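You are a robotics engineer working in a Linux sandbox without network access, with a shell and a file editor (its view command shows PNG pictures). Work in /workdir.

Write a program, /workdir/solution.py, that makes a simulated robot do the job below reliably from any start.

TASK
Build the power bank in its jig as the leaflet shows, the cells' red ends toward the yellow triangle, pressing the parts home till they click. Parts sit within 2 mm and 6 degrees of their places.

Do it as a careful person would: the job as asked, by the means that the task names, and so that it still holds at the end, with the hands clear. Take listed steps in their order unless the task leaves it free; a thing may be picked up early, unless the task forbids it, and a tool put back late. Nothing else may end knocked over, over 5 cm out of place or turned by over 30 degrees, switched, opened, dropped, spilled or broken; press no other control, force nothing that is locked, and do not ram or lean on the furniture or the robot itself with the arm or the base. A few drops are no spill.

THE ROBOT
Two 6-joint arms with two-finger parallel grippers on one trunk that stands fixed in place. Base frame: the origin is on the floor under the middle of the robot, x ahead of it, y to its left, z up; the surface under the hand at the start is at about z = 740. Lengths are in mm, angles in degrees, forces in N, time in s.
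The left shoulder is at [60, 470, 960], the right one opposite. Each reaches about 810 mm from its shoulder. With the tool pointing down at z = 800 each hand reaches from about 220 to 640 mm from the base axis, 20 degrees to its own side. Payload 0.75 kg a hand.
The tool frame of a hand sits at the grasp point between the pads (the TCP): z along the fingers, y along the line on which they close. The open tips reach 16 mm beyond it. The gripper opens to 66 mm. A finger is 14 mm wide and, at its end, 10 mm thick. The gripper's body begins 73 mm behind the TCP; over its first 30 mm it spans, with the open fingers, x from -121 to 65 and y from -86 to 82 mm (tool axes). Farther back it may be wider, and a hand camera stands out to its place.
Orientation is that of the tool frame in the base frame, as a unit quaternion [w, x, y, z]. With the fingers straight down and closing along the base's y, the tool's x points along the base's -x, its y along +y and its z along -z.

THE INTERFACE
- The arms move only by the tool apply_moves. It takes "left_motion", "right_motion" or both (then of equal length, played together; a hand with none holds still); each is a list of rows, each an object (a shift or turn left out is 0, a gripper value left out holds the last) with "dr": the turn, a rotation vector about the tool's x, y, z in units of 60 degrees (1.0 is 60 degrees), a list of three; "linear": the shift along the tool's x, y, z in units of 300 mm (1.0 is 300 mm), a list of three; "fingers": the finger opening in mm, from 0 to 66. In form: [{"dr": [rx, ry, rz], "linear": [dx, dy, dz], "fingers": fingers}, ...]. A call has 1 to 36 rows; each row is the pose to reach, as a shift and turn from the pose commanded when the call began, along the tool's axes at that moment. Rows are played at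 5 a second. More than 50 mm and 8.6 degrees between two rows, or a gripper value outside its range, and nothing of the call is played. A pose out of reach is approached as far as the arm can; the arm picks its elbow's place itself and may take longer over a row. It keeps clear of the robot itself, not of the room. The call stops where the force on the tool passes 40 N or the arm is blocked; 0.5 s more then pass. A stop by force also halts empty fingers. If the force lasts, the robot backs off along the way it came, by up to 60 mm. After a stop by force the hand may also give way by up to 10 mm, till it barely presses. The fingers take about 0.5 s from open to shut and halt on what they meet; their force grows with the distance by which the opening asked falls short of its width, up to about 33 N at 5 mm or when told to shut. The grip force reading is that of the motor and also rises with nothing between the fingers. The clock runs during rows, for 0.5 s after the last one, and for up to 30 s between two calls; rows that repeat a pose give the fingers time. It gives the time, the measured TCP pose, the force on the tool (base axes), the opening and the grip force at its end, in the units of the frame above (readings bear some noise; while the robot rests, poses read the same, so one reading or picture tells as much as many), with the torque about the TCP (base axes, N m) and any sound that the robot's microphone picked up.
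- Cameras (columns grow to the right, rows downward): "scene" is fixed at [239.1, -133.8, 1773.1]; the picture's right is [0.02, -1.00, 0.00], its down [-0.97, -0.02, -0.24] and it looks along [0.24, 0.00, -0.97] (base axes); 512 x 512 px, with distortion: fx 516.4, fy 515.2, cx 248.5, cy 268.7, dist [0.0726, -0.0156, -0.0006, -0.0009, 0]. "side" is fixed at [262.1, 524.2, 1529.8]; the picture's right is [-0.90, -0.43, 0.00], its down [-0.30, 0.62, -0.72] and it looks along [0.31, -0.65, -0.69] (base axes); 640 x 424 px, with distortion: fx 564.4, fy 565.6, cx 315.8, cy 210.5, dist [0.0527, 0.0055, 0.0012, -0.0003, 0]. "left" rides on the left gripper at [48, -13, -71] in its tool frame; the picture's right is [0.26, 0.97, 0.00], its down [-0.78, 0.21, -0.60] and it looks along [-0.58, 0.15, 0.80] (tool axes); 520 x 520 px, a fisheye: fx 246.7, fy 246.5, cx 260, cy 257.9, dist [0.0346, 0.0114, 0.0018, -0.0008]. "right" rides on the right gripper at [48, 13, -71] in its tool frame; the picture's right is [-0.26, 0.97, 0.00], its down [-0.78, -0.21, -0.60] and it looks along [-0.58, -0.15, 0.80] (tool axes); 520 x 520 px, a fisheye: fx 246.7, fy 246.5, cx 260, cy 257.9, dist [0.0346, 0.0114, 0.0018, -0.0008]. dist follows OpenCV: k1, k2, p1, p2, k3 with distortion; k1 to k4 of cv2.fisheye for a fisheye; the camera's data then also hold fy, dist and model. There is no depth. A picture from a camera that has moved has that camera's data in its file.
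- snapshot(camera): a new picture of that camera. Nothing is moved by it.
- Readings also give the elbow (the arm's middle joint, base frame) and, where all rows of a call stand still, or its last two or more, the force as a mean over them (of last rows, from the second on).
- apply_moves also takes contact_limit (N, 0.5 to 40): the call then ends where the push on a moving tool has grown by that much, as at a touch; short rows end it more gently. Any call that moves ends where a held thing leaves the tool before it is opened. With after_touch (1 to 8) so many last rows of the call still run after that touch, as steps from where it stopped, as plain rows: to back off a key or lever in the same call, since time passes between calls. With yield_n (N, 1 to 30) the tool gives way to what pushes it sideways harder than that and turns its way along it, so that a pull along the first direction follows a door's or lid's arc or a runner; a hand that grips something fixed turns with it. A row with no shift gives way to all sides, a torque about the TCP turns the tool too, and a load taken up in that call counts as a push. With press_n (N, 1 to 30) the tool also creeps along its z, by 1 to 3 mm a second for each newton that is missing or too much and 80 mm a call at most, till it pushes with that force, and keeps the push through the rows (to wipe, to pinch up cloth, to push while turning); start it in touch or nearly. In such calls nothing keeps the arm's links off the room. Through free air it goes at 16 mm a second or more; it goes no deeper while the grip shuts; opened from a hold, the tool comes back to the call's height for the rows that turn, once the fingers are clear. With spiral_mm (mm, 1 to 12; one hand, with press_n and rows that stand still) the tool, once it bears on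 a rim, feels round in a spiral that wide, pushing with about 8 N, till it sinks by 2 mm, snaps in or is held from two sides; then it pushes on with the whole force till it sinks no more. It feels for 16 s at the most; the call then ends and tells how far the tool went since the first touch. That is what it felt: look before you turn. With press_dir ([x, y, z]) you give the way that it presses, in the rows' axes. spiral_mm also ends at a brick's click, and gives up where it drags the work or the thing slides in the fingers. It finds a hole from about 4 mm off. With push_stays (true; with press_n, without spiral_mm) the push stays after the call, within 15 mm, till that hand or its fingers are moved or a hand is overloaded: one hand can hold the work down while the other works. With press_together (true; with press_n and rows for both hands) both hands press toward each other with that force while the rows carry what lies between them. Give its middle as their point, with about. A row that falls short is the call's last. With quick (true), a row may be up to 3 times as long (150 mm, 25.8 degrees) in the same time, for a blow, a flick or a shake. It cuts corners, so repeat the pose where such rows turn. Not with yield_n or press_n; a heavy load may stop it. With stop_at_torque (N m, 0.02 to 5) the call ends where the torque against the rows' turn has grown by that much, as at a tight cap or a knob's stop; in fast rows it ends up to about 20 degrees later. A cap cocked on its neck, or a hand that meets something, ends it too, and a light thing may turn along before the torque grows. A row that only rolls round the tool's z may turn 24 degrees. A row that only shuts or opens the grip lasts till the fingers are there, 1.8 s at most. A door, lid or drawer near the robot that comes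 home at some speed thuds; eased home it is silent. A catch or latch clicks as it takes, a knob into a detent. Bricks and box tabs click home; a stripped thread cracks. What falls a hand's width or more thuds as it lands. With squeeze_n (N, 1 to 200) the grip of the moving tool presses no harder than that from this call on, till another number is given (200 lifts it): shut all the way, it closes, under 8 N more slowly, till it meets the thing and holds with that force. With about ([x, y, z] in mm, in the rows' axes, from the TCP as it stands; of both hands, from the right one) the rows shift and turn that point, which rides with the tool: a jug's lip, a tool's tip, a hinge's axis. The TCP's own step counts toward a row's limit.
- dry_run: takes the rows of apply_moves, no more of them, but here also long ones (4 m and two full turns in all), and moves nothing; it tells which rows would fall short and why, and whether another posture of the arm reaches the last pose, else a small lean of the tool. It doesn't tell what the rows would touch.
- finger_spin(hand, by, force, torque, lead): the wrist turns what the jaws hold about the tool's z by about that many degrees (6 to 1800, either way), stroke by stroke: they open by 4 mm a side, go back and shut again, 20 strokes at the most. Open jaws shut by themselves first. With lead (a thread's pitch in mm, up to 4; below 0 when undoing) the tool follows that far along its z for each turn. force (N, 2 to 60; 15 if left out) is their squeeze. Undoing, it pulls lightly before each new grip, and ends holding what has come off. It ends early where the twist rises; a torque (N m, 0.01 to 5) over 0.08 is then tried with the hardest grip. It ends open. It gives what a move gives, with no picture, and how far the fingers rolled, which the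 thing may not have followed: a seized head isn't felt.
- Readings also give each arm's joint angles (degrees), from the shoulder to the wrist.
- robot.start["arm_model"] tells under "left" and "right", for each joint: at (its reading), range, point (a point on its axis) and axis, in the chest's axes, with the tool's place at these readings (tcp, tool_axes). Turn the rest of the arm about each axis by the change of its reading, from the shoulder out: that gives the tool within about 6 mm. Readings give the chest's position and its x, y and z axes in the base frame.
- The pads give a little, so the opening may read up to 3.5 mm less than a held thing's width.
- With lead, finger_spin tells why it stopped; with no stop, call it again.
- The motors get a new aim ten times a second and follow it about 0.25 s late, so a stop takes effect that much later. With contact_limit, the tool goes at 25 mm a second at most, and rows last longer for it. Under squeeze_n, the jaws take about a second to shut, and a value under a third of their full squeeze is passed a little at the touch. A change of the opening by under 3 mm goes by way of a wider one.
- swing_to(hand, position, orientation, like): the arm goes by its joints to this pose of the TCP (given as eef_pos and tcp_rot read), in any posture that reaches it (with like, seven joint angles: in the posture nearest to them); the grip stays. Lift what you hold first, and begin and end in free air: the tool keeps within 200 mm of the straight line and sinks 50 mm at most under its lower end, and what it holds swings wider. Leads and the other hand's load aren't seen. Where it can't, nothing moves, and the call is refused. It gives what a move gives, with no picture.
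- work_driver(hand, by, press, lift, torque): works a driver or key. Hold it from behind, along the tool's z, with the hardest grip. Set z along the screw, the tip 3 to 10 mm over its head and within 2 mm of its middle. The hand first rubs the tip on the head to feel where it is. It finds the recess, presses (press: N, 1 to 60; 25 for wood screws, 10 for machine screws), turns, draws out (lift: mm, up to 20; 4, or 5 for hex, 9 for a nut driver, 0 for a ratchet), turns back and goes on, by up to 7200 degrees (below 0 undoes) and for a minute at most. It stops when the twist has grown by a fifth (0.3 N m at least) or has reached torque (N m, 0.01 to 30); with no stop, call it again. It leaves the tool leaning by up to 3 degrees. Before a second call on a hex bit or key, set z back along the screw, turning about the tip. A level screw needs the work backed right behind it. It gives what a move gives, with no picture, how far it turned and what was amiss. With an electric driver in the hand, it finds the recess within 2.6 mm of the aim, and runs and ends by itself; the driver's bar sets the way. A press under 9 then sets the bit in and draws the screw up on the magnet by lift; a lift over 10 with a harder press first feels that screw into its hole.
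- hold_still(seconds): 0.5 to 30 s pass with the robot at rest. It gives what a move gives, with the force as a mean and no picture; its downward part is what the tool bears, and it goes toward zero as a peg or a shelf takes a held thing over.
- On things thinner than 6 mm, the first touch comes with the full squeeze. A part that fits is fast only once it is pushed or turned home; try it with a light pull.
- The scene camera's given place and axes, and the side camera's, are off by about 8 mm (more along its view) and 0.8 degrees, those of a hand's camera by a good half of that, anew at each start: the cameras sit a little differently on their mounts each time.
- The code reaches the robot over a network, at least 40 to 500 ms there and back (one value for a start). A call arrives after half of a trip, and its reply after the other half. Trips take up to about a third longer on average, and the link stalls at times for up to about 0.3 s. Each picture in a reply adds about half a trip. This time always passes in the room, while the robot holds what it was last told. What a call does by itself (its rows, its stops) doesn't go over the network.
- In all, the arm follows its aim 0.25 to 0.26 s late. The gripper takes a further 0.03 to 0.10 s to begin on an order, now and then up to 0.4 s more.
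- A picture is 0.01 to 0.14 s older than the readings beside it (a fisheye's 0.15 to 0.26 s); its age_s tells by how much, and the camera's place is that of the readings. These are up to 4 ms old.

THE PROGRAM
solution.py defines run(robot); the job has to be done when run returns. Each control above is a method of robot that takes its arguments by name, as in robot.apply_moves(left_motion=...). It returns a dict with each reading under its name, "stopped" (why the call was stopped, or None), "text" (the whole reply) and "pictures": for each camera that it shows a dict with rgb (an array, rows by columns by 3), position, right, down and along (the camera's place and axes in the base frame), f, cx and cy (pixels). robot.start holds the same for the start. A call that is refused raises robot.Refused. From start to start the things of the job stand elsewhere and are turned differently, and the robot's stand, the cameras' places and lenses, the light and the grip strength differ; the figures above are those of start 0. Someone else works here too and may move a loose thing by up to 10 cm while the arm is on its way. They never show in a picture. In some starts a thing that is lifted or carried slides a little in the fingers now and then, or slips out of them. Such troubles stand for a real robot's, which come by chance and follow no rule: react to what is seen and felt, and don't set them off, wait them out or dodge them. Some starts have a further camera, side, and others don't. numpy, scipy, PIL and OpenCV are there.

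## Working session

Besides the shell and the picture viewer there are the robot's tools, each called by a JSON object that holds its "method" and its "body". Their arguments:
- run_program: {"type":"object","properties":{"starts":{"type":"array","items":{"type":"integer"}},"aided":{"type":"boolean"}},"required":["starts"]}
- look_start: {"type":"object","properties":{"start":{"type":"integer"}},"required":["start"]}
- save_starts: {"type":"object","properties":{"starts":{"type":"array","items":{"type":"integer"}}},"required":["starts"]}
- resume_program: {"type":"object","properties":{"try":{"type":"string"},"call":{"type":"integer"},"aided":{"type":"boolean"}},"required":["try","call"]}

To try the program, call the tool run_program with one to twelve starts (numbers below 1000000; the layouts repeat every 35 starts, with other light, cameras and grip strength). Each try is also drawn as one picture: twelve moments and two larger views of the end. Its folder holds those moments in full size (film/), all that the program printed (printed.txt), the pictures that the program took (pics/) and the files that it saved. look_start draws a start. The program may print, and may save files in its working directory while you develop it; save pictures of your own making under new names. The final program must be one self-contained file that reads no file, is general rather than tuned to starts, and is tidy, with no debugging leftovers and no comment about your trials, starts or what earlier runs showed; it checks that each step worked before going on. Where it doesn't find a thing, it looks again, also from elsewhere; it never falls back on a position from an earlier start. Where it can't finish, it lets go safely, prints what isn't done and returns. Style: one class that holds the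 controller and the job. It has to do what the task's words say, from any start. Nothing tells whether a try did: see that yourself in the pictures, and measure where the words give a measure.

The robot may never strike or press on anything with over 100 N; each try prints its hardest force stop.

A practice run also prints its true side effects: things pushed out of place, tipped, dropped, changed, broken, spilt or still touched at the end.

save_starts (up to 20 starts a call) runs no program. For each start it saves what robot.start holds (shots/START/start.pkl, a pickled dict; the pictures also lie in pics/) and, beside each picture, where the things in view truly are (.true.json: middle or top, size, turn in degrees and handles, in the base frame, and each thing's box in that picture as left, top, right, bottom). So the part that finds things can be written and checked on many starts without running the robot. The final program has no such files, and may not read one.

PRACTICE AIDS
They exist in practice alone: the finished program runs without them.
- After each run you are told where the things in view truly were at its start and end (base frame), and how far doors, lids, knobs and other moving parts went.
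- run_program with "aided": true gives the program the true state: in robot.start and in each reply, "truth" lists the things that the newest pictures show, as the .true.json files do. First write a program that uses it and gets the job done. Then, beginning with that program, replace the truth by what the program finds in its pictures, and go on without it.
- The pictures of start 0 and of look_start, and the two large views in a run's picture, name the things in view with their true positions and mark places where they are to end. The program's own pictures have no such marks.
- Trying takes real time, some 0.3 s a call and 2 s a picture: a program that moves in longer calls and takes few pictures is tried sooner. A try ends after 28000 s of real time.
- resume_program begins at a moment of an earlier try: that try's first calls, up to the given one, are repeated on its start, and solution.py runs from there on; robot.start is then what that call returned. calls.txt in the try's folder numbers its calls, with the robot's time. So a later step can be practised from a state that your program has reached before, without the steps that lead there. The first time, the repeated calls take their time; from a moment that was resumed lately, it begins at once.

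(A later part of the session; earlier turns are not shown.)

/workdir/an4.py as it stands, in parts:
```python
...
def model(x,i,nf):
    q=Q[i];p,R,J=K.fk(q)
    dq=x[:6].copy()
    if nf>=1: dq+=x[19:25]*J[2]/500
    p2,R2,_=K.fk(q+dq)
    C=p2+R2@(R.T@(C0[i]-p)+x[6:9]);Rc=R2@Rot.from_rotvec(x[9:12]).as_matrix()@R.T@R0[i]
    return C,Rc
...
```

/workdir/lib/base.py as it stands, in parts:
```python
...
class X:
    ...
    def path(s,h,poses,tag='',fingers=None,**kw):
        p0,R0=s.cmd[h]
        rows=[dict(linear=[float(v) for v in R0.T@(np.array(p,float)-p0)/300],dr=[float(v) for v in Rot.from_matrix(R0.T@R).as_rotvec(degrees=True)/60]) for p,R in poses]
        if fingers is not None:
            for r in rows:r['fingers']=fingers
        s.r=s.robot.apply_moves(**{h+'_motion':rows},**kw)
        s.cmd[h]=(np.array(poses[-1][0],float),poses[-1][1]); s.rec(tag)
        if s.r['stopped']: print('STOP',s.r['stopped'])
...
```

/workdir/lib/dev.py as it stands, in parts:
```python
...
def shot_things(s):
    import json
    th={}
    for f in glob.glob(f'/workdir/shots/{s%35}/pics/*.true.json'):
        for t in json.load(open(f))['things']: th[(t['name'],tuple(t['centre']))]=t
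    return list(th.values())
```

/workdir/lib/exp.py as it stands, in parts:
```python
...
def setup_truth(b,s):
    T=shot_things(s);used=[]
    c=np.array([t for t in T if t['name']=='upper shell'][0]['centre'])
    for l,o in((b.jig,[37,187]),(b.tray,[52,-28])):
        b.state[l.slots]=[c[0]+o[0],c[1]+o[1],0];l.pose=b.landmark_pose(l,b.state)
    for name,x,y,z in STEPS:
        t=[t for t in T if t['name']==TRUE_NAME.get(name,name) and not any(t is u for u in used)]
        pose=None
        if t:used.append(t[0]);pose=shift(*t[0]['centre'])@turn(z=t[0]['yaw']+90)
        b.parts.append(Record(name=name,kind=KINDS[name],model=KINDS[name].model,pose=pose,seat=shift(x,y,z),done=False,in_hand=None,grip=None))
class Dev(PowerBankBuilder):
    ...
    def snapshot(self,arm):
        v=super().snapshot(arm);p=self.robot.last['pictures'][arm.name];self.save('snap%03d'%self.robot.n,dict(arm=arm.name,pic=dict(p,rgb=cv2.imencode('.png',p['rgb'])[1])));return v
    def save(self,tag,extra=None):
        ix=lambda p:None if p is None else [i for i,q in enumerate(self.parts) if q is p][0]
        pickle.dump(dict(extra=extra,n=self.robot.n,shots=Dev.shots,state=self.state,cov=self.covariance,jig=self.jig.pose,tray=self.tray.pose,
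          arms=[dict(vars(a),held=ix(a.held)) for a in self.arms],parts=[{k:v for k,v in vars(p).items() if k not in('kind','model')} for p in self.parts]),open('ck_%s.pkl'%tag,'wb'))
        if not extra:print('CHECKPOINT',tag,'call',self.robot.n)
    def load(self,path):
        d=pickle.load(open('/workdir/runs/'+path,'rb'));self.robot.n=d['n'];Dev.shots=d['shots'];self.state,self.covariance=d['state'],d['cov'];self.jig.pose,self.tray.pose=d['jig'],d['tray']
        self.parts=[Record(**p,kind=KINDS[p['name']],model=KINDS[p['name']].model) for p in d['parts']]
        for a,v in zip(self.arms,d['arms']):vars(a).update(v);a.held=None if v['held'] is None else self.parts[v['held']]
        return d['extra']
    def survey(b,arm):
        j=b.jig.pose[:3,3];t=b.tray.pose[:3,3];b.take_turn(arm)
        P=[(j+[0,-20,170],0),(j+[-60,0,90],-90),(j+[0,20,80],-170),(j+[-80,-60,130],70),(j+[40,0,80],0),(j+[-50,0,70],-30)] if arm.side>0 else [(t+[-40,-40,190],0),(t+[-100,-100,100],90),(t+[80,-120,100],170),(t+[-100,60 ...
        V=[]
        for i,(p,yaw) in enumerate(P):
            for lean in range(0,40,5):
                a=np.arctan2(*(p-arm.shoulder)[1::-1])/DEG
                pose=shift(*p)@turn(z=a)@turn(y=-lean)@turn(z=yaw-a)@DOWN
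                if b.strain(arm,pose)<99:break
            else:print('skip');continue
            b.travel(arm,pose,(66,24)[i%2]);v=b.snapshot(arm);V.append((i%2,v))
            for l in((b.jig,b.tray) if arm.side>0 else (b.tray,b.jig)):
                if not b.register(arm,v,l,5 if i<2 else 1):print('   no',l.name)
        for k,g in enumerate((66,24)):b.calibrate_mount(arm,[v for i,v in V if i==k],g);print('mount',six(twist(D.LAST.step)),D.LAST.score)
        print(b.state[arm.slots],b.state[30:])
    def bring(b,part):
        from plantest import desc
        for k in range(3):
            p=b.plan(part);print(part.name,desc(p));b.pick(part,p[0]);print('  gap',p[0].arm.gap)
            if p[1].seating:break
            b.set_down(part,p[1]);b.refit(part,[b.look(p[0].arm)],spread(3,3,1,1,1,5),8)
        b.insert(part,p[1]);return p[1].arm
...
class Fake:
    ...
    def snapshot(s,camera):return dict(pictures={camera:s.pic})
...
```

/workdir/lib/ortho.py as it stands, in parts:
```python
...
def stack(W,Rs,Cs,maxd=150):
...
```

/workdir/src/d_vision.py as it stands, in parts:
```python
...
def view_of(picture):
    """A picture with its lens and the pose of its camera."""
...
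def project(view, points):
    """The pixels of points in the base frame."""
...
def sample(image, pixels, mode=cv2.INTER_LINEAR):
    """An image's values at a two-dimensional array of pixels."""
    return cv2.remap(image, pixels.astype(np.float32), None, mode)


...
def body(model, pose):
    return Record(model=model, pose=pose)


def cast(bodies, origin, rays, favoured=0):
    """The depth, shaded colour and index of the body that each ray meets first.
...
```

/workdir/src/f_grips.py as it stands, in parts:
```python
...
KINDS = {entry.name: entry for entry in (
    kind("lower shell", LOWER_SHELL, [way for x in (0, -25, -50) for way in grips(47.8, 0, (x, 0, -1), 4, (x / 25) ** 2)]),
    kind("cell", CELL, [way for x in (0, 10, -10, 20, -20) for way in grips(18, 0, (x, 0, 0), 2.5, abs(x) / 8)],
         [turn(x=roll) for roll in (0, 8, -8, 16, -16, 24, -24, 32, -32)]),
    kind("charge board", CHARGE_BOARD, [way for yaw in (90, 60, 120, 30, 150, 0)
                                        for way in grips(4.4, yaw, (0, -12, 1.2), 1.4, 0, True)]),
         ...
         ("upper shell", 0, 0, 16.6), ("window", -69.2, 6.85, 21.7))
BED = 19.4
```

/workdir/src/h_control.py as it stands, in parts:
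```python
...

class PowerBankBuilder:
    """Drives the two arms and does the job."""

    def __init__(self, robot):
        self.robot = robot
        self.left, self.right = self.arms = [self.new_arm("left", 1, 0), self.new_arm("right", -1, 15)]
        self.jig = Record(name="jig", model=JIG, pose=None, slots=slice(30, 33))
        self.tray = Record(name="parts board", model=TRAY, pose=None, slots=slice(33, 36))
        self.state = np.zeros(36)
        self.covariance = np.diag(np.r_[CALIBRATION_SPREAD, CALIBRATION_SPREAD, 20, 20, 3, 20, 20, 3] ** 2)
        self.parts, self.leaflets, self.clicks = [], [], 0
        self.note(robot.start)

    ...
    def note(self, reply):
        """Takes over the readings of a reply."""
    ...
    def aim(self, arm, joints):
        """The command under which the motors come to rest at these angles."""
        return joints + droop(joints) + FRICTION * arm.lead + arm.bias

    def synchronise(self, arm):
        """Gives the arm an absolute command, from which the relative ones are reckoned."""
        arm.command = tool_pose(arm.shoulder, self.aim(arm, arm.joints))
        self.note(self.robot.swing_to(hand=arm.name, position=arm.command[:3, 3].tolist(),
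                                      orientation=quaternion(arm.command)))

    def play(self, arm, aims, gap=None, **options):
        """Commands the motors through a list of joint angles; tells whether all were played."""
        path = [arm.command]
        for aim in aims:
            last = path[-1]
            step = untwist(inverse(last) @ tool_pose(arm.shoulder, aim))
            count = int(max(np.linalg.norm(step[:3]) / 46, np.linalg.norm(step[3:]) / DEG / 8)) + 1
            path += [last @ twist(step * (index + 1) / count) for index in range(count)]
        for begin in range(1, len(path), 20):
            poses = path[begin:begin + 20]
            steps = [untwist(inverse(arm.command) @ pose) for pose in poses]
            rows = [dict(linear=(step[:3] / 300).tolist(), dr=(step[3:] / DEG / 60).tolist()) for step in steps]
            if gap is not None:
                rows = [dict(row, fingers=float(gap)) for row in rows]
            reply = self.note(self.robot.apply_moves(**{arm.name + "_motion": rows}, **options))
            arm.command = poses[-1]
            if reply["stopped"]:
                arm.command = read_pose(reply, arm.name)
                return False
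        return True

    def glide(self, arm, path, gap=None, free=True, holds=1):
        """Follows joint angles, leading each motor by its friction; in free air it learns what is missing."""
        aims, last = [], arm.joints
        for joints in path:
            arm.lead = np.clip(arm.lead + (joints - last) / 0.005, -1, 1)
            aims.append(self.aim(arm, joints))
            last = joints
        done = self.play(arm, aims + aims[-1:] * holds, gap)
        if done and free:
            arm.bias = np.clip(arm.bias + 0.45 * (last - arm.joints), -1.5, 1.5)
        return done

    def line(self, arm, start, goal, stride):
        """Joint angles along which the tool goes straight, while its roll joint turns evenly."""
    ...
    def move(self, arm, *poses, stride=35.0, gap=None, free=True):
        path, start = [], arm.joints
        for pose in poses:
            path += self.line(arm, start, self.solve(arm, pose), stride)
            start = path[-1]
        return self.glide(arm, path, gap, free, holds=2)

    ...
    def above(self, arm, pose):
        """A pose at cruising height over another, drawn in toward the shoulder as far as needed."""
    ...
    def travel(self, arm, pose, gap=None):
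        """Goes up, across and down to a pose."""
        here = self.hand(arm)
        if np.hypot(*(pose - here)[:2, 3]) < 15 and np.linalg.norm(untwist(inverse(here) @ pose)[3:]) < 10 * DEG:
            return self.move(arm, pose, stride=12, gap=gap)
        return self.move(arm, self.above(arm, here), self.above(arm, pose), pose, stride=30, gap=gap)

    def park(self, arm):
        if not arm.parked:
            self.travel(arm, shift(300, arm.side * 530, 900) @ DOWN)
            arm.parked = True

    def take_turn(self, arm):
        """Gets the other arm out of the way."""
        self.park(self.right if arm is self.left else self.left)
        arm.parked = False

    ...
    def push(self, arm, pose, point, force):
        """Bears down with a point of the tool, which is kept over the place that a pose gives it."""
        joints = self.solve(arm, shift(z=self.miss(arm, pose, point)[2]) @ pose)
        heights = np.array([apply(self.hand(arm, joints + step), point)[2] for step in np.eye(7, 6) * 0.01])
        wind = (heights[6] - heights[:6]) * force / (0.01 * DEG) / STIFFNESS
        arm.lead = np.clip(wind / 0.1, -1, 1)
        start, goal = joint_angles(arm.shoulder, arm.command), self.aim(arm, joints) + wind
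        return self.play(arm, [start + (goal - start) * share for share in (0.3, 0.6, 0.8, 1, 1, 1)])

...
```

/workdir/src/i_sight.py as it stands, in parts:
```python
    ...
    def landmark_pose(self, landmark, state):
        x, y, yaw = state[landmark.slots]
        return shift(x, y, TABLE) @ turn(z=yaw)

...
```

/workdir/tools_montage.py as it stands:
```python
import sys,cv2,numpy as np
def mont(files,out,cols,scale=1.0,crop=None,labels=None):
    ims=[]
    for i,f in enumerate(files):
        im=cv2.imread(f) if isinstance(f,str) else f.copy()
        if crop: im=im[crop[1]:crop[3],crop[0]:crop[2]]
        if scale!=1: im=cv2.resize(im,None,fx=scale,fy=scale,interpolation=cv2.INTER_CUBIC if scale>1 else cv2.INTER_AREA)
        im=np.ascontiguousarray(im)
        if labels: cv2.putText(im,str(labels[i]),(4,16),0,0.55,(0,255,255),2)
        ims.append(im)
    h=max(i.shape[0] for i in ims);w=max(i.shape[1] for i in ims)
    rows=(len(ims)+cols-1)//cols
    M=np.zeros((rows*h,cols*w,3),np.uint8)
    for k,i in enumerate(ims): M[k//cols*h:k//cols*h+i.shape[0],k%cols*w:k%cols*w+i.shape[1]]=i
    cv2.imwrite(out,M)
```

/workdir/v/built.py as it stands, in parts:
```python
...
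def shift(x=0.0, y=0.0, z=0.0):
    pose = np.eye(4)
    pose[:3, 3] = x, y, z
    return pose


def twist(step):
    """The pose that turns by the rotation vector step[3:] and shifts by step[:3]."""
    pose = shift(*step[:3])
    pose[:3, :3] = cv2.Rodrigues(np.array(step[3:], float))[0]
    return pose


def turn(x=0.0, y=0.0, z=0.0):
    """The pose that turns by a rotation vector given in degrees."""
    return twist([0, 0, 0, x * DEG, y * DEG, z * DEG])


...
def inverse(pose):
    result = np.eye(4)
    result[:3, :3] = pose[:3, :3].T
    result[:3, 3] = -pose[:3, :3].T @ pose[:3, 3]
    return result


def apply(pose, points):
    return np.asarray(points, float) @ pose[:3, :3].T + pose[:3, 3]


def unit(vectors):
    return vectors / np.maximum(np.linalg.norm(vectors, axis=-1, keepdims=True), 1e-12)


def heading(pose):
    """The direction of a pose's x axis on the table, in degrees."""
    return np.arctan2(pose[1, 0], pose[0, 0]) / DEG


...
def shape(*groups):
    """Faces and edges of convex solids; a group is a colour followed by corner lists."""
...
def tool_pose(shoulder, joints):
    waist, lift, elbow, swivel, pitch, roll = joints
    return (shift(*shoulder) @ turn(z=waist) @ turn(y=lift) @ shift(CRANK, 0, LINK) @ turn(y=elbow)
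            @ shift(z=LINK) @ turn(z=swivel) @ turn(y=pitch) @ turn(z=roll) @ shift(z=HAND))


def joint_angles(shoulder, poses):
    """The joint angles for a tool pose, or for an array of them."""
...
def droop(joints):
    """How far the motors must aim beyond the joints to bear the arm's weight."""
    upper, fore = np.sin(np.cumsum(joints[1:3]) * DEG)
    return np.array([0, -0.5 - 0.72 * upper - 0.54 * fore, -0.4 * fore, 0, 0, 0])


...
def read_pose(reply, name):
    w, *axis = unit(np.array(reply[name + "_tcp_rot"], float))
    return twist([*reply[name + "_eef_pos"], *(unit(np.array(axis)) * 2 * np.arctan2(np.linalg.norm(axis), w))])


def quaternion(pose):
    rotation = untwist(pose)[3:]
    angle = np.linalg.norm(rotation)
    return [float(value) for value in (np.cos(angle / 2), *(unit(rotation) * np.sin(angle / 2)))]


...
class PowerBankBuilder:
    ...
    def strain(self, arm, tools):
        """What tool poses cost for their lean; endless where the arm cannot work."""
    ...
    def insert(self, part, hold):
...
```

View /workdir/runs/021_start22/film.png

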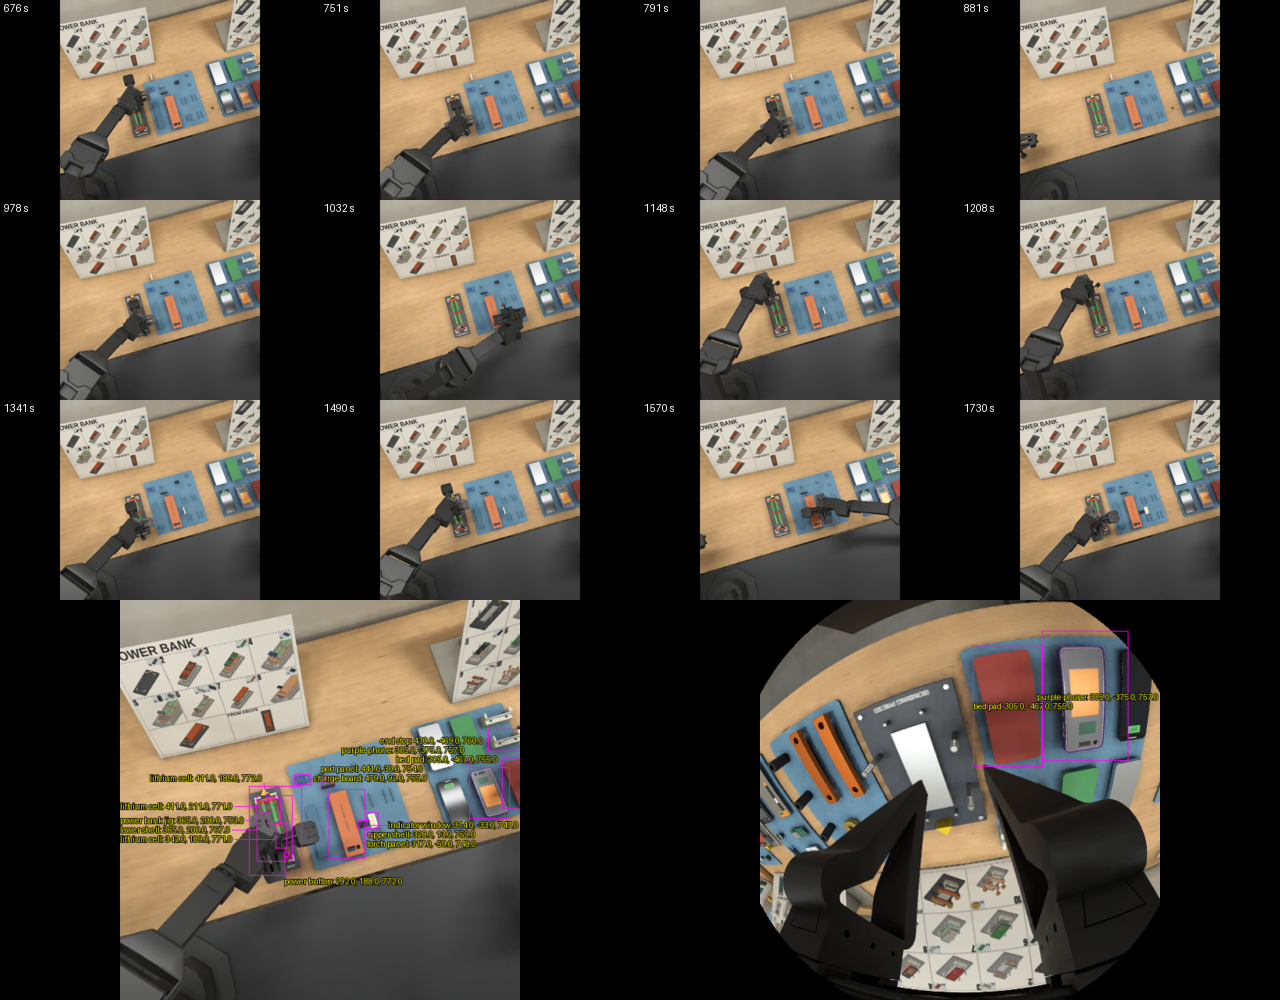

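```bash
cd /workdir; grep -n "stop" runs/021_start22/printed.txt | head -5; sed -n 1,22p runs/021_start22/printed.txt; diff <(head -425 runs/021_start22/calls.txt) runs/020_start22/calls.txt | head -20; sed -n 425,460p runs/021_start22/calls.txt
```

```text
2:  [426 apply_moves] stops so far: 1, the hardest at 40 N
3:  [427 apply_moves] stops so far: 1, the hardest at 40 N
4:  [428 apply_moves] stops so far: 1, the hardest at 40 N
6:  [430 apply_moves] stops so far: 1, the hardest at 40 N
8:  [432 apply_moves] stops so far: 1, the hardest at 40 N
torch panel left cost 0.0+4.0+4.0 w6 lean 24/24 gap 22 rise 0.0 (array([314. , -44. , 754.3]), 90)
  [426 apply_moves] stops so far: 1, the hardest at 40 N
  [427 apply_moves] stops so far: 1, the hardest at 40 N
  [428 apply_moves] stops so far: 1, the hardest at 40 N
  fit#114 torch panel [ 0.64  0.13 -0.91 -4.08 -0.12  1.66] 0.74 112
  [430 apply_moves] stops so far: 1, the hardest at 40 N
  fit#115 torch panel [ 0.04  0.06 -0.4   0.09  0.32  0.11] 0.69 205
  [432 apply_moves] stops so far: 1, the hardest at 40 N
  [433 apply_moves] stops so far: 1, the hardest at 40 N
  [434 apply_moves] stops so far: 1, the hardest at 40 N
  settle True 3 [0.73 0.   0.56]
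  [435 apply_moves] stops so far: 1, the hardest at 40 N
  [436 apply_moves] stops so far: 1, the hardest at 40 N
  fit#116 torch panel [ 0.26 -0.01  0.18  0.15 -1.63 -0.35] 0.62 63
  gap 5.1
  [438 apply_moves] stops so far: 1, the hardest at 40 N
  fit#117 torch panel [ 0.07  0.07  0.07  0.03 -1.91 -0.21] 0.76 60
  [440 apply_moves] stops so far: 1, the hardest at 40 N
  [441 apply_moves] stops so far: 1, the hardest at 40 N
  [442 apply_moves] stops so far: 1, the hardest at 40 N
  [443 apply_moves] stops so far: 1, the hardest at 40 N
  [444 apply_moves] stops so far: 1, the hardest at 40 N
284,286c284,286
< 284 681.7 s apply_moves
< 285 684.9 s apply_moves
< 286 688.1 s apply_moves
---
> 284 681.8 s apply_moves
> 285 685.0 s apply_moves
> 286 688.2 s apply_moves
291,425c291,425
< 291 698.0 s apply_moves
< 292 699.6 s apply_moves
< 293 699.7 s snapshot
< 294 702.8 s apply_moves
< 295 706.0 s apply_moves
< 296 709.2 s apply_moves
< 297 711.4 s apply_moves
< 298 713.2 s apply_moves
< 299 715.0 s apply_moves
< 300 716.8 s apply_moves
< 301 719.0 s apply_moves
425 1000.1 s snapshot
426 1005.4 s apply_moves
427 1010.0 s apply_moves
428 1010.8 s apply_moves
429 1010.9 s snapshot
430 1012.7 s apply_moves
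431 1012.8 s snapshot
432 1016.5 s apply_moves
433 1020.0 s apply_moves
434 1023.4 s apply_moves
435 1025.4 s apply_moves
436 1027.4 s apply_moves
437 1027.5 s snapshot
438 1032.1 s apply_moves
439 1032.2 s snapshot
440 1034.7 s apply_moves
441 1039.3 s apply_moves
442 1042.3 s apply_moves
443 1044.2 s apply_moves
444 1046.6 s apply_moves
445 1046.7 s snapshot
446 1051.7 s apply_moves
447 1051.8 s snapshot
448 1054.3 s apply_moves
449 1054.4 s snapshot
450 1059.5 s apply_moves
451 1061.3 s apply_moves
452 1065.9 s apply_moves
453 1066.7 s apply_moves
454 1071.3 s apply_moves
455 1072.1 s apply_moves
456 1076.8 s apply_moves
457 1077.6 s apply_moves
458 1082.2 s apply_moves
459 1083.0 s apply_moves
460 1087.7 s apply_moves
```

```bash
cd /workdir; grep "\[[0-9]* [a-z_]*\]" runs/021_start22/printed.txt | grep -v "\] stops so far: 1, the hardest at 40 N$" | head; cat > t1.py <<'E'
from lib.exp import *
for f in ['020_start22/ck_pressed7.pkl']+['021_start22/ck_snap%d.pkl'%n for n in (429,431,437,439,445,447,449)]+['021_start22/ck_in8.pkl']:
    d=pickle.load(open('/workdir/runs/'+f,'rb'));a=d['arms'][0]
    print(f,a['joints'],joint_angles(a['shoulder'],a['command'])-a['joints']-droop(a['joints']),a['bias'],a['force'])
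E
./py t1.py
```

```text
020_start22/ck_pressed7.pkl [-49.92  17.2  114.52  -1.12  48.7  -47.91] [ 0.21 -0.18  0.21  0.23 -0.03 -0.28] [ 0.05  0.77  0.36  0.13 -0.08 -0.16] [ 1.5 -3.1 -6.7]
021_start22/ck_snap429.pkl [-46.    54.34  54.64  22.64  54.77 124.88] [ 0.4   2.1  -1.26 -0.27  1.74  0.51] [ 0.17  0.96 -0.5  -0.08  0.8   0.2 ] [ 1.4 -2.6  4.2]
021_start22/ck_snap431.pkl [-45.04  55.2   57.72  21.77  48.69 122.2 ] [ 0.42  1.85 -0.4  -0.72  0.92  0.36] [ 0.24  0.96 -0.59 -0.34  0.92  0.32] [ 1.7 -2.8  4.8]
021_start22/ck_snap437.pkl [-44.7   55.11  56.69  20.31  50.59 123.58] [ 0.3  -0.6  -1.32 -0.25  1.56 -0.04] [ 0.27  0.67 -1.03 -0.45  1.41  0.17] [ 0.2 -0.3 -8.2]
021_start22/ck_snap439.pkl [-73.16  48.53  67.03  31.61  59.64  92.18] [ 0.81  3.88 -1.86 -0.77  0.06  0.67] [ 0.47  1.5  -1.5  -0.63  0.87  0.45] [ 0.9 -2.9  5.3]
021_start22/ck_snap445.pkl [-73.54  43.65  66.23  32.2   62.55  92.86] [ 0.62  3.29 -1.53  0.49 -1.62 -0.63] [ 0.51  1.5  -1.38  0.27 -0.8  -0.31] [ 2.  -7.3 -6.3]
021_start22/ck_snap447.pkl [-63.75  48.87  48.21   1.87  79.36 115.27] [ 0.7   5.37 -1.29 -0.13 -1.84  0.7 ] [ 0.55  1.5  -1.48  0.12 -1.21  0.09] [ 3.1 -7.9  4.7]
021_start22/ck_snap449.pkl [-63.23  51.5   47.28   1.05  77.8  114.29] [ 0.58  5.64 -1.57 -0.03 -1.96  0.  ] [ 0.53  1.5  -1.38  0.08 -1.48  0.11] [-5.8  9.3  2.4]
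021_start22/ck_in8.pkl [ -34.2    26.68   82.41   -1.41   66.61 -123.45] [ 0.07  2.93 -0.46  0.84 -2.72 -0.33] [ 0.04  1.5  -0.76  0.71 -1.5  -0.24] [ 0.6 -0.5 -7.8]
```

```bash
cd /workdir
cat > t1.py <<'E'
from lib.exp import *
mont(['/workdir/shots/%d/pics/000_scene.png'%s for s in range(0,35,3)],'/workdir/v/a.png',4,0.78,labels=list(range(0,35,3)))
R=[]
for s in range(35):
    T=shot_things(s);c=np.array([t for t in T if t['name']=='upper shell'][0]['centre']);tray=c[:2]+[52,-28]
    for t in T:
        if t['name'] in('lithium cell','power button','port panel','torch panel'):R.append([*(t['centre'][:2]-tray),*t['centre'][:2]])
        if t['tilt']>30 or t['name']=='lower shell' and abs(t['centre'][1]-c[1]-80)>2:print(s,t['name'],t['centre'],t['yaw'],t['tilt'],t['foot_top_z'],tray)
R=np.array(R);print(R.min(0),R.max(0))
im=np.full((500,500,3),255,np.uint8)
cv2.rectangle(im,(150-140,300-150),(150+140,300+150),(255,0,0))
for x,y,_,_ in R:cv2.circle(im,(int(150-y),int(300-x)),2,(0,0,255),-1)
cv2.imwrite('/workdir/v/b.png',im)
E
./py t1.py
```

```text
2 torch panel [342.0, -322.0, 743.0] 10.0 90 [740.0, 746.0] [ 380. -165.]
3 lithium cell [417.0, -311.0, 749.0] 38.0 56 [737.0, 762.0] [ 380. -115.]
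4 torch panel [642.0, -257.0, 746.0] 40.0 96 [740.0, 752.0] [ 480. -165.]
5 lower shell [535.0, 143.0, 751.0] 3.0 6 [740.0, 761.0] [380. -15.]
5 lithium cell [516.0, -231.0, 749.0] 95.0 108 [738.0, 761.0] [380. -15.]
6 lithium cell [303.0, -107.0, 754.0] 50.0 72 [743.0, 765.0] [380. -15.]
9 lithium cell [297.0, -234.0, 749.0] -90.0 131 [736.0, 762.0] [380. -15.]
11 lower shell [332.0, 113.0, 758.0] 92.0 24 [741.0, 775.0] [380. -15.]
13 lithium cell [598.0, -137.0, 749.0] -137.0 162 [738.0, 761.0] [ 380. -165.]
17 lithium cell [356.0, -254.0, 754.0] 169.0 126 [741.0, 767.0] [ 430. -215.]
17 lithium cell [320.0, -225.0, 754.0] -102.0 90 [745.0, 763.0] [ 430. -215.]
20 lower shell [346.0, 89.0, 760.0] -90.0 0 [753.0, 766.0] [380. -15.]
20 lithium cell [310.0, -89.0, 754.0] -19.0 173 [744.0, 764.0] [380. -15.]
23 lithium cell [635.0, -304.0, 749.0] 179.0 60 [737.0, 762.0] [ 430. -165.]
24 lithium cell [329.0, -131.0, 754.0] -96.0 124 [742.0, 767.0] [380. -65.]
24 torch panel [547.0, -147.0, 744.0] 120.0 90 [740.0, 749.0] [380. -65.]
25 lithium cell [368.0, -85.0, 754.0] -98.0 89 [745.0, 763.0] [380. -15.]
25 lithium cell [586.0, -80.0, 749.0] 166.0 68 [737.0, 761.0] [380. -15.]
25 power button [539.0, -141.0, 744.0] -98.0 90 [739.0, 750.0] [380. -15.]
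25 port panel [360.0, -167.0, 746.0] -51.0 96 [740.0, 752.0] [380. -15.]
28 lithium cell [426.0, -233.0, 754.0] -85.0 110 [743.0, 766.0] [ 430. -165.]
31 lithium cell [318.0, -302.0, 749.0] 85.0 36 [737.0, 762.0] [ 380. -115.]
31 lithium cell [337.0, -279.0, 749.0] -92.0 144 [736.0, 762.0] [ 380. -115.]
32 lithium cell [481.0, -87.0, 754.0] -89.0 108 [743.0, 765.0] [380. -15.]
33 lithium cell [325.0, -316.0, 749.0] 54.0 126 [736.0, 762.0] [ 380. -115.]
[-147. -219.  233. -411.] [339. 202. 733. 170.]
```

View /workdir/v/a.png

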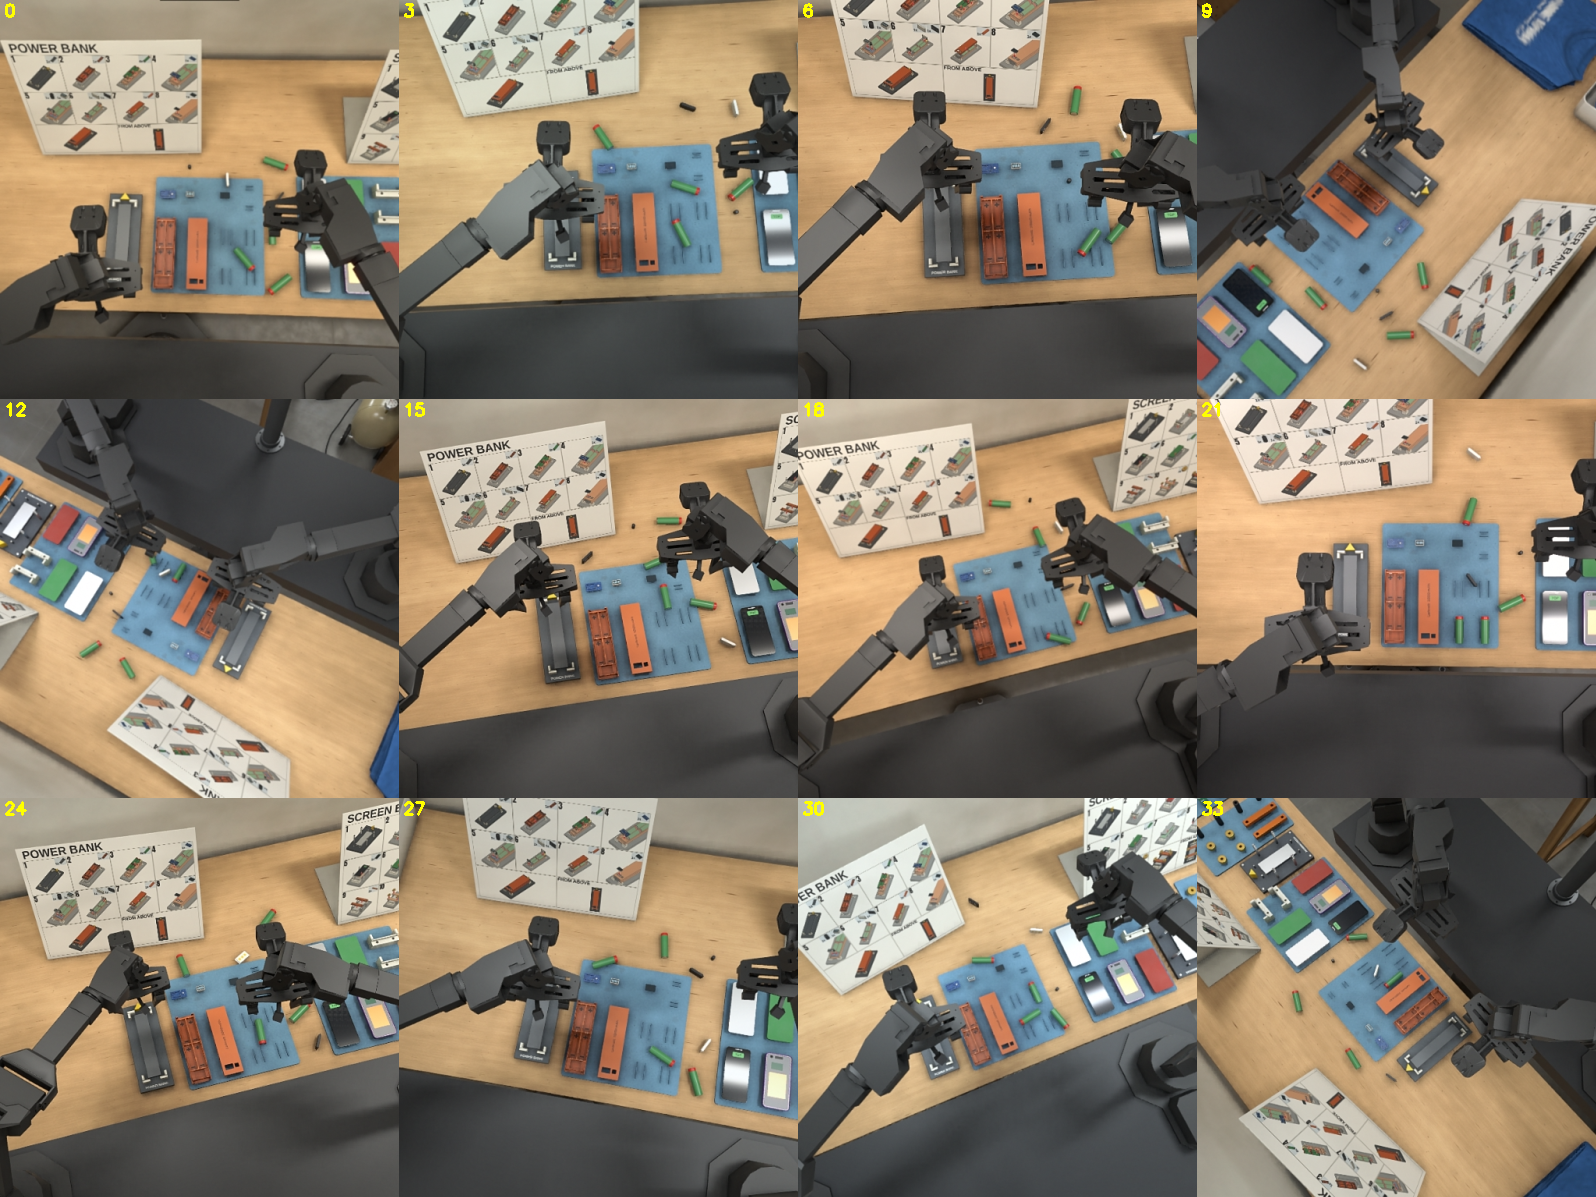

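View /workdir/v/b.png

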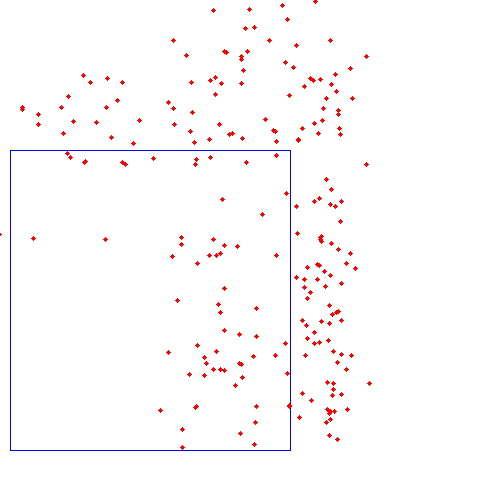

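```bash
cd /workdir; cat > src/g_search.py <<'E'
# --------------------------------------------------------------------- search

def level_grid(pose, length, width, grain):
    """Points that cover a rectangle around a pose, row by row along its x."""
    x, y = np.meshgrid(np.arange(-length / 2, length / 2, grain), np.arange(-width / 2, width / 2, grain), indexing="ij")
    return apply(pose, np.stack([x, y, 0 * x], -1))


def rendered(bodies, origin, grid):
    """The colours that bodies show from an origin toward a grid of points, and which body shows them."""
    _, colours, owners = cast(bodies, origin, unit(grid - origin).reshape(-1, 3))
    return colours.reshape(grid.shape).astype(np.float32), owners.reshape(grid.shape[:2])


def spot_fixture(view, bodies):
    """The pose on the table in which bodies given about the origin best match a picture, and how well."""
    length, width, _ = 2 * bodies[0].model.high + 20
    patch = level_grid(np.eye(4), length, width, 4)
    pattern = rendered(bodies + [body(DESK, shift(-700, 0, -TABLE))], 1e4 * UP, patch)[0] @ OPPONENT.T
    tones, best = cv2.GaussianBlur(view.tones, None, 0.8), (0.0, None)
    for yaw in range(0, 360, 3):
        grid = level_grid(shift(450, 0, TABLE + 10) @ turn(z=yaw), 1000, 1000, 4)
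        scores = cv2.matchTemplate(sample(tones, project(view, grid)), pattern, cv2.TM_CCOEFF_NORMED)
        cell = np.unravel_index(scores.argmax(), scores.shape)
        if scores[cell] > best[0]:
            best = scores[cell], shift(*grid[cell][:2], TABLE) @ turn(z=yaw) @ shift(*-patch[0, 0])
    return best


E
python3 - <<'E'
p='/workdir/src/f_grips.py';s=open(p).read()
s=s.replace("BED = 19.4\n","""BED = 19.4

# Where the parts board has stands for parts.
STANDS = {"lower shell": (-52, 108), "upper shell": (-52, 28), "charge board": (100, 108), "indicator": (100, 50),
          "window": (100, -40)}


def stand_of(name):
    return shift(*STANDS[name], CRADLES.high[2] - KINDS[name].model.low[2])
""")
open(p,'w').write(s)
E
cat > t1.py <<'E'
from lib.exp import *
for s in range(0,35,2):
    r=Fake(s);b=Dev(r);setup_truth(b,s);v=view_of(r.start['pictures']['scene']);t=time.time()
    a=spot_fixture(v,[body(JIG,np.eye(4))]);c=spot_fixture(v,[body(TRAY,np.eye(4))]+[body(KINDS[n].model,stand_of(n)) for n in STANDS])
    print(s,'%.2f %.2f'%(a[0],c[0]),six(inverse(b.jig.pose)@a[1])[[0,1,5]],six(inverse(b.tray.pose)@c[1])[[0,1,5]],'%.1f'%(time.time()-t),flush=True)
E
timeout 500 ./py t1.py
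```

```text
0 0.54 0.85 [-228.4  -98.7   90. ] [-4.4 -1.4  0. ] 5.7
2 0.68 0.84 [ 8.3 -2.6  0. ] [ 5.6 -1.4  0. ] 5.9
4 0.61 0.60 [8.3 9.4 0. ] [ 5.6 10.6  0. ] 6.0
6 0.51 0.78 [-230.4 -352.7   90. ] [ -6.4 -19.4   0. ] 5.6
8 0.57 0.69 [-3.7  3.4  0. ] [-2.4  0.6  0. ] 6.4
10 0.55 0.81 [ -2.3 -11.4 180. ] [ -2.4 -11.4   0. ] 6.6
12 0.58 0.75 [-22.3  -3.4 180. ] [-13.53  -3.8    3.  ] 6.6
14 0.62 0.80 [8.3 3.4 0. ] [9.6 4.6 0. ] 6.5
16 0.52 0.79 [-215.4 -305.7   90. ] [-11.4  15.6   0. ] 5.7
18 0.60 0.75 [-63.94 228.31 123.  ] [-4.4  6.6  0. ] 5.1
20 0.77 0.75 [0.3 7.4 0. ] [1.6 4.6 0. ] 5.6
22 0.51 0.80 [-234.4  -40.7   90. ] [-14.4   4.6   0. ] 6.3
24 0.64 0.74 [-15.7 -10.6   0. ] [-18.4  -9.4   0. ] 6.4
26 0.51 0.79 [-234.4 -200.7   90. ] [-10.4  16.6   0. ] 6.5
28 0.71 0.83 [  6.3 -14.6   0. ] [  3.6 -13.4   0. ] 6.2
30 0.51 0.83 [-214.4  -70.7   90. ] [ 5.6 -1.4  0. ] 6.0
32 0.52 0.73 [-226.4 -348.7   90. ] [-6.4 -3.4  0. ] 5.8
34 0.53 0.78 [-212.4  -22.7   90. ] [11.6 10.6  0. ] 6.1
```

```bash
cd /workdir; python3 - <<'E'
p='/workdir/src/g_search.py';s=open(p).read()
s=s.replace("2 * bodies[0].model.high + 20","2 * bodies[0].model.high + 32")
s=s.replace("""[0] @ OPPONENT.T
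    tones, best = cv2.GaussianBlur(view.tones, None, 0.8), (0.0, None)
    for yaw in range(0, 360, 3):
        grid = level_grid(shift(450, 0, TABLE + 10) @ turn(z=yaw), 1000, 1000, 4)
        scores = cv2.matchTemplate(sample(tones, project(view, grid)), pattern, cv2.TM_CCOEFF_NORMED)
""","""[0] @ OPPONENT.T
    tones, best = cv2.GaussianBlur(view.tones, None, 0.8), (0.0, None)
    for yaw in range(0, 360, 4):
        grid = level_grid(shift(450, 0, TABLE + 10) @ turn(z=yaw), 860, 860, 4)
        scores = cv2.matchTemplate(sample(tones, project(view, grid)), pattern, cv2.TM_CCOEFF_NORMED)
""")
open(p,'w').write(s)

p='/workdir/src/h_control.py';s=open(p).read()
s=s.replace('''class PowerBankBuilder:''','''class Mishap(Exception):
    """A step did not go as planned."""


class PowerBankBuilder:''')
s=s.replace('''        arm.command = tool_pose(arm.shoulder, self.aim(arm, arm.joints))
        self.note(self.robot.swing_to(hand=arm.name, position=arm.command[:3, 3].tolist(),
                                      orientation=quaternion(arm.command)))
''','''        arm.lead, arm.bias = np.zeros(6), np.zeros(6)
        arm.command = tool_pose(arm.shoulder, self.aim(arm, arm.joints))
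        try:
            self.note(self.robot.swing_to(hand=arm.name, position=arm.command[:3, 3].tolist(),
                                          orientation=quaternion(arm.command)))
        except self.robot.Refused:
            pass
''')
s=s.replace('''"""Commands the motors through a list of joint angles; tells whether all were played."""''','''"""Commands the motors through a list of joint angles."""''')
s=s.replace('''                arm.command = read_pose(reply, arm.name)
                return False
        return True
''','''                arm.command = read_pose(reply, arm.name)
                raise Mishap(f"the {arm.name} arm was stopped: {reply['stopped']}")
''')
s=s.replace('''        done = self.play(arm, aims + aims[-1:] * holds, gap)
        if done and free:
            arm.bias = np.clip(arm.bias + 0.45 * (last - arm.joints), -1.5, 1.5)
        return done
''','''        self.play(arm, aims + aims[-1:] * holds, gap)
        if free:
            arm.bias = arm.bias + 0.45 * np.clip(last - arm.joints, -3, 3)
            if np.abs(arm.bias).max() > 1.8:
                self.synchronise(arm)
''')
s=s.replace("return self.glide(","self.glide(").replace("return self.play(","self.play(")
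s=s.replace('''            return self.move(arm, pose, stride=12, gap=gap)
        return self.move(arm, self.above(arm, here), self.above(arm, pose), pose, stride=30, gap=gap)''','''            self.move(arm, pose, stride=12, gap=gap)
        else:
            self.move(arm, self.above(arm, here), self.above(arm, pose), pose, stride=30, gap=gap)''')
s=s.replace("self.parts, self.leaflets, self.clicks = [], [], 0","""self.parts = [Record(name=name, kind=KINDS[name], model=KINDS[name].model, seat=shift(*place), pose=None,
                             done=False, in_hand=None, grip=None) for name, *place in STEPS]
        self.obstacles, self.views, self.clicks = [], [], 0""")
open(p,'w').write(s)

p='/workdir/src/i_sight.py';s=open(p).read()
s=s.replace("self.leaflets","self.obstacles")
s+='''
    def viewpoint(self, arm, point, yaw):
        """A tool pose at a point, turned by yaw and leaning no more than the reach asks; None if out of reach."""
        outward = turn(z=np.arctan2(*(point - arm.shoulder)[1::-1]) / DEG)
        for lean in range(0, 45, 5):
            pose = shift(*point) @ outward @ turn(y=-lean) @ inverse(outward) @ turn(z=yaw) @ DOWN
            if np.isfinite(self.strain(arm, pose)):
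                return pose
        return None

    def overview(self):
        """A picture of the scene camera with both arms out of the way."""
        for arm in self.arms:
            self.park(arm)
        return view_of(self.robot.snapshot(camera="scene")["pictures"]["scene"])

    def find_fixtures(self, view):
        """Finds the jig and the parts board roughly."""
        stocked = [body(KINDS[name].model, stand_of(name)) for name in STANDS]
        for landmark, extras in ((self.tray, stocked), (self.jig, [])):
            score, pose = spot_fixture(view, [body(landmark.model, np.eye(4))] + extras)
            print(landmark.name, score)
            if score < 0.5:
                raise Mishap(f"the {landmark.name} is not to be seen")
            self.state[landmark.slots] = *pose[:2, 3], heading(pose)
            landmark.pose = self.landmark_pose(landmark, self.state)

    def survey(self, arm, landmarks, stops):
        """Calibrates an arm by pictures from several stops, each an offset from the first landmark and a yaw."""
        self.take_turn(arm)
        views, found, gaps = [], 0, (66, 24)
        for *offset, yaw in stops:
            pose = self.viewpoint(arm, landmarks[0].pose[:3, 3] + offset, yaw)
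            if pose is not None:
                self.travel(arm, pose, gaps[len(views) % 2])
                views.append(self.snapshot(arm))
                found += all([self.register(arm, views[-1], landmark, 5 if found < 2 else 1) for landmark in landmarks][:1])
        for index, gap in enumerate(gaps):
            self.calibrate_mount(arm, views[index::2], gap)
        return found
'''
open(p,'w').write(s)

p='/workdir/lib/exp.py';s=open(p).read()
s=s.replace("T=shot_things(s);used=[]","T=shot_things(s);used=[];b.parts=[]")
a=s.index("    def survey(b,arm)");e=s.index("    def bring(")
s=s[:a]+s[e:]
open(p,'w').write(s)
E
cat > solution.py <<'E'
import sys,os; sys.path.insert(0,'/workdir')
from lib.exp import *
LEFT=((0,-20,170,0),(-60,0,90,-90),(0,20,80,-170),(-80,-60,130,70),(40,0,80,0),(-50,0,70,-30))
RIGHT=((-40,-40,190,0),(-100,-100,100,90),(80,-120,100,170),(-100,60,130,-70),(60,-60,90,0),(-120,-120,80,30))
class C(Dev):
    def register(s,arm,v,l,d=1):
        r=super().register(arm,v,l,d);print('  reg',arm.name,l.name,d,r,'%.2f %d'%(D.LAST.score,D.LAST.count),six(twist(D.LAST.step)));return r
    def calibrate_mount(s,*a):
        r=super().calibrate_mount(*a);print('  mount',r,'%.2f'%D.LAST.score);return r
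def run(robot):
    robot=Spy(robot);b=C(robot);s=int(os.getcwd().split('start')[-1]);t=Dev(robot);setup_truth(t,s)
    for arm in b.arms:b.synchronise(arm)
    v=b.overview();pickle.dump(robot.last['pictures']['scene'],open('scene.pkl','wb'))
    if 'side' in robot.start['pictures']:pickle.dump(robot.snapshot(camera='side')['pictures']['side'],open('side.pkl','wb'))
    try:b.find_fixtures(v)
    except Mishap as e:print(e)
    for l,k in((b.jig,t.jig),(b.tray,t.tray)):
        e=six(inverse(k.pose)@l.pose)[[0,1,5]] if l.pose is not None else np.ones(3)*99;print('coarse',e)
        if abs(e).max()>40:print('COARSE WRONG');b.state[l.slots]=t.state[l.slots];l.pose=k.pose
    n=b.survey(b.left,(b.jig,b.tray),LEFT),b.survey(b.right,(b.tray,b.jig),RIGHT);b.save('cal')
    print(' '*1500);print('END',n,b.state[30:]-t.state[30:])
E
cat > t1.py <<'E'
from lib.exp import *
for s in range(0,35,4):
    r=Fake(s);b=Dev(r);t=Dev(r);setup_truth(t,s);v=view_of(r.start['pictures']['scene'])
    try:b.find_fixtures(v);print(s,b.state[30:]-t.state[30:])
    except Mishap as e:print(e)
E
timeout 500 ./py t1.py
```

```text
parts board 0.8524133
jig 0.47799826
the jig is not to be seen
parts board 0.6492827
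jig 0.6869085
4 [ 8.3 13.4  0.   5.6 14.6  0. ]
parts board 0.7080063
jig 0.6450925
8 [-3.7  7.4  0.  -2.4  4.6  0. ]
parts board 0.7342113
jig 0.62930536
12 [-19.7   -0.6    0.   -13.47  -1.26   4.  ]
parts board 0.79558617
jig 0.49897817
the jig is not to be seen
parts board 0.78002506
jig 0.80779696
20 [ 0.3 11.4  0.   5.6  8.6  0. ]
parts board 0.76165444
jig 0.6854781
24 [-19.7  -6.6   0.  -18.4  -9.4   0. ]
parts board 0.8233536
jig 0.77560616
28 [  6.3 -14.6   0.    3.6  -9.4   0. ]
parts board 0.7418541
jig 0.5677237
32 [-3.7 -0.6  0.  -6.4 -3.4  0. ]
```

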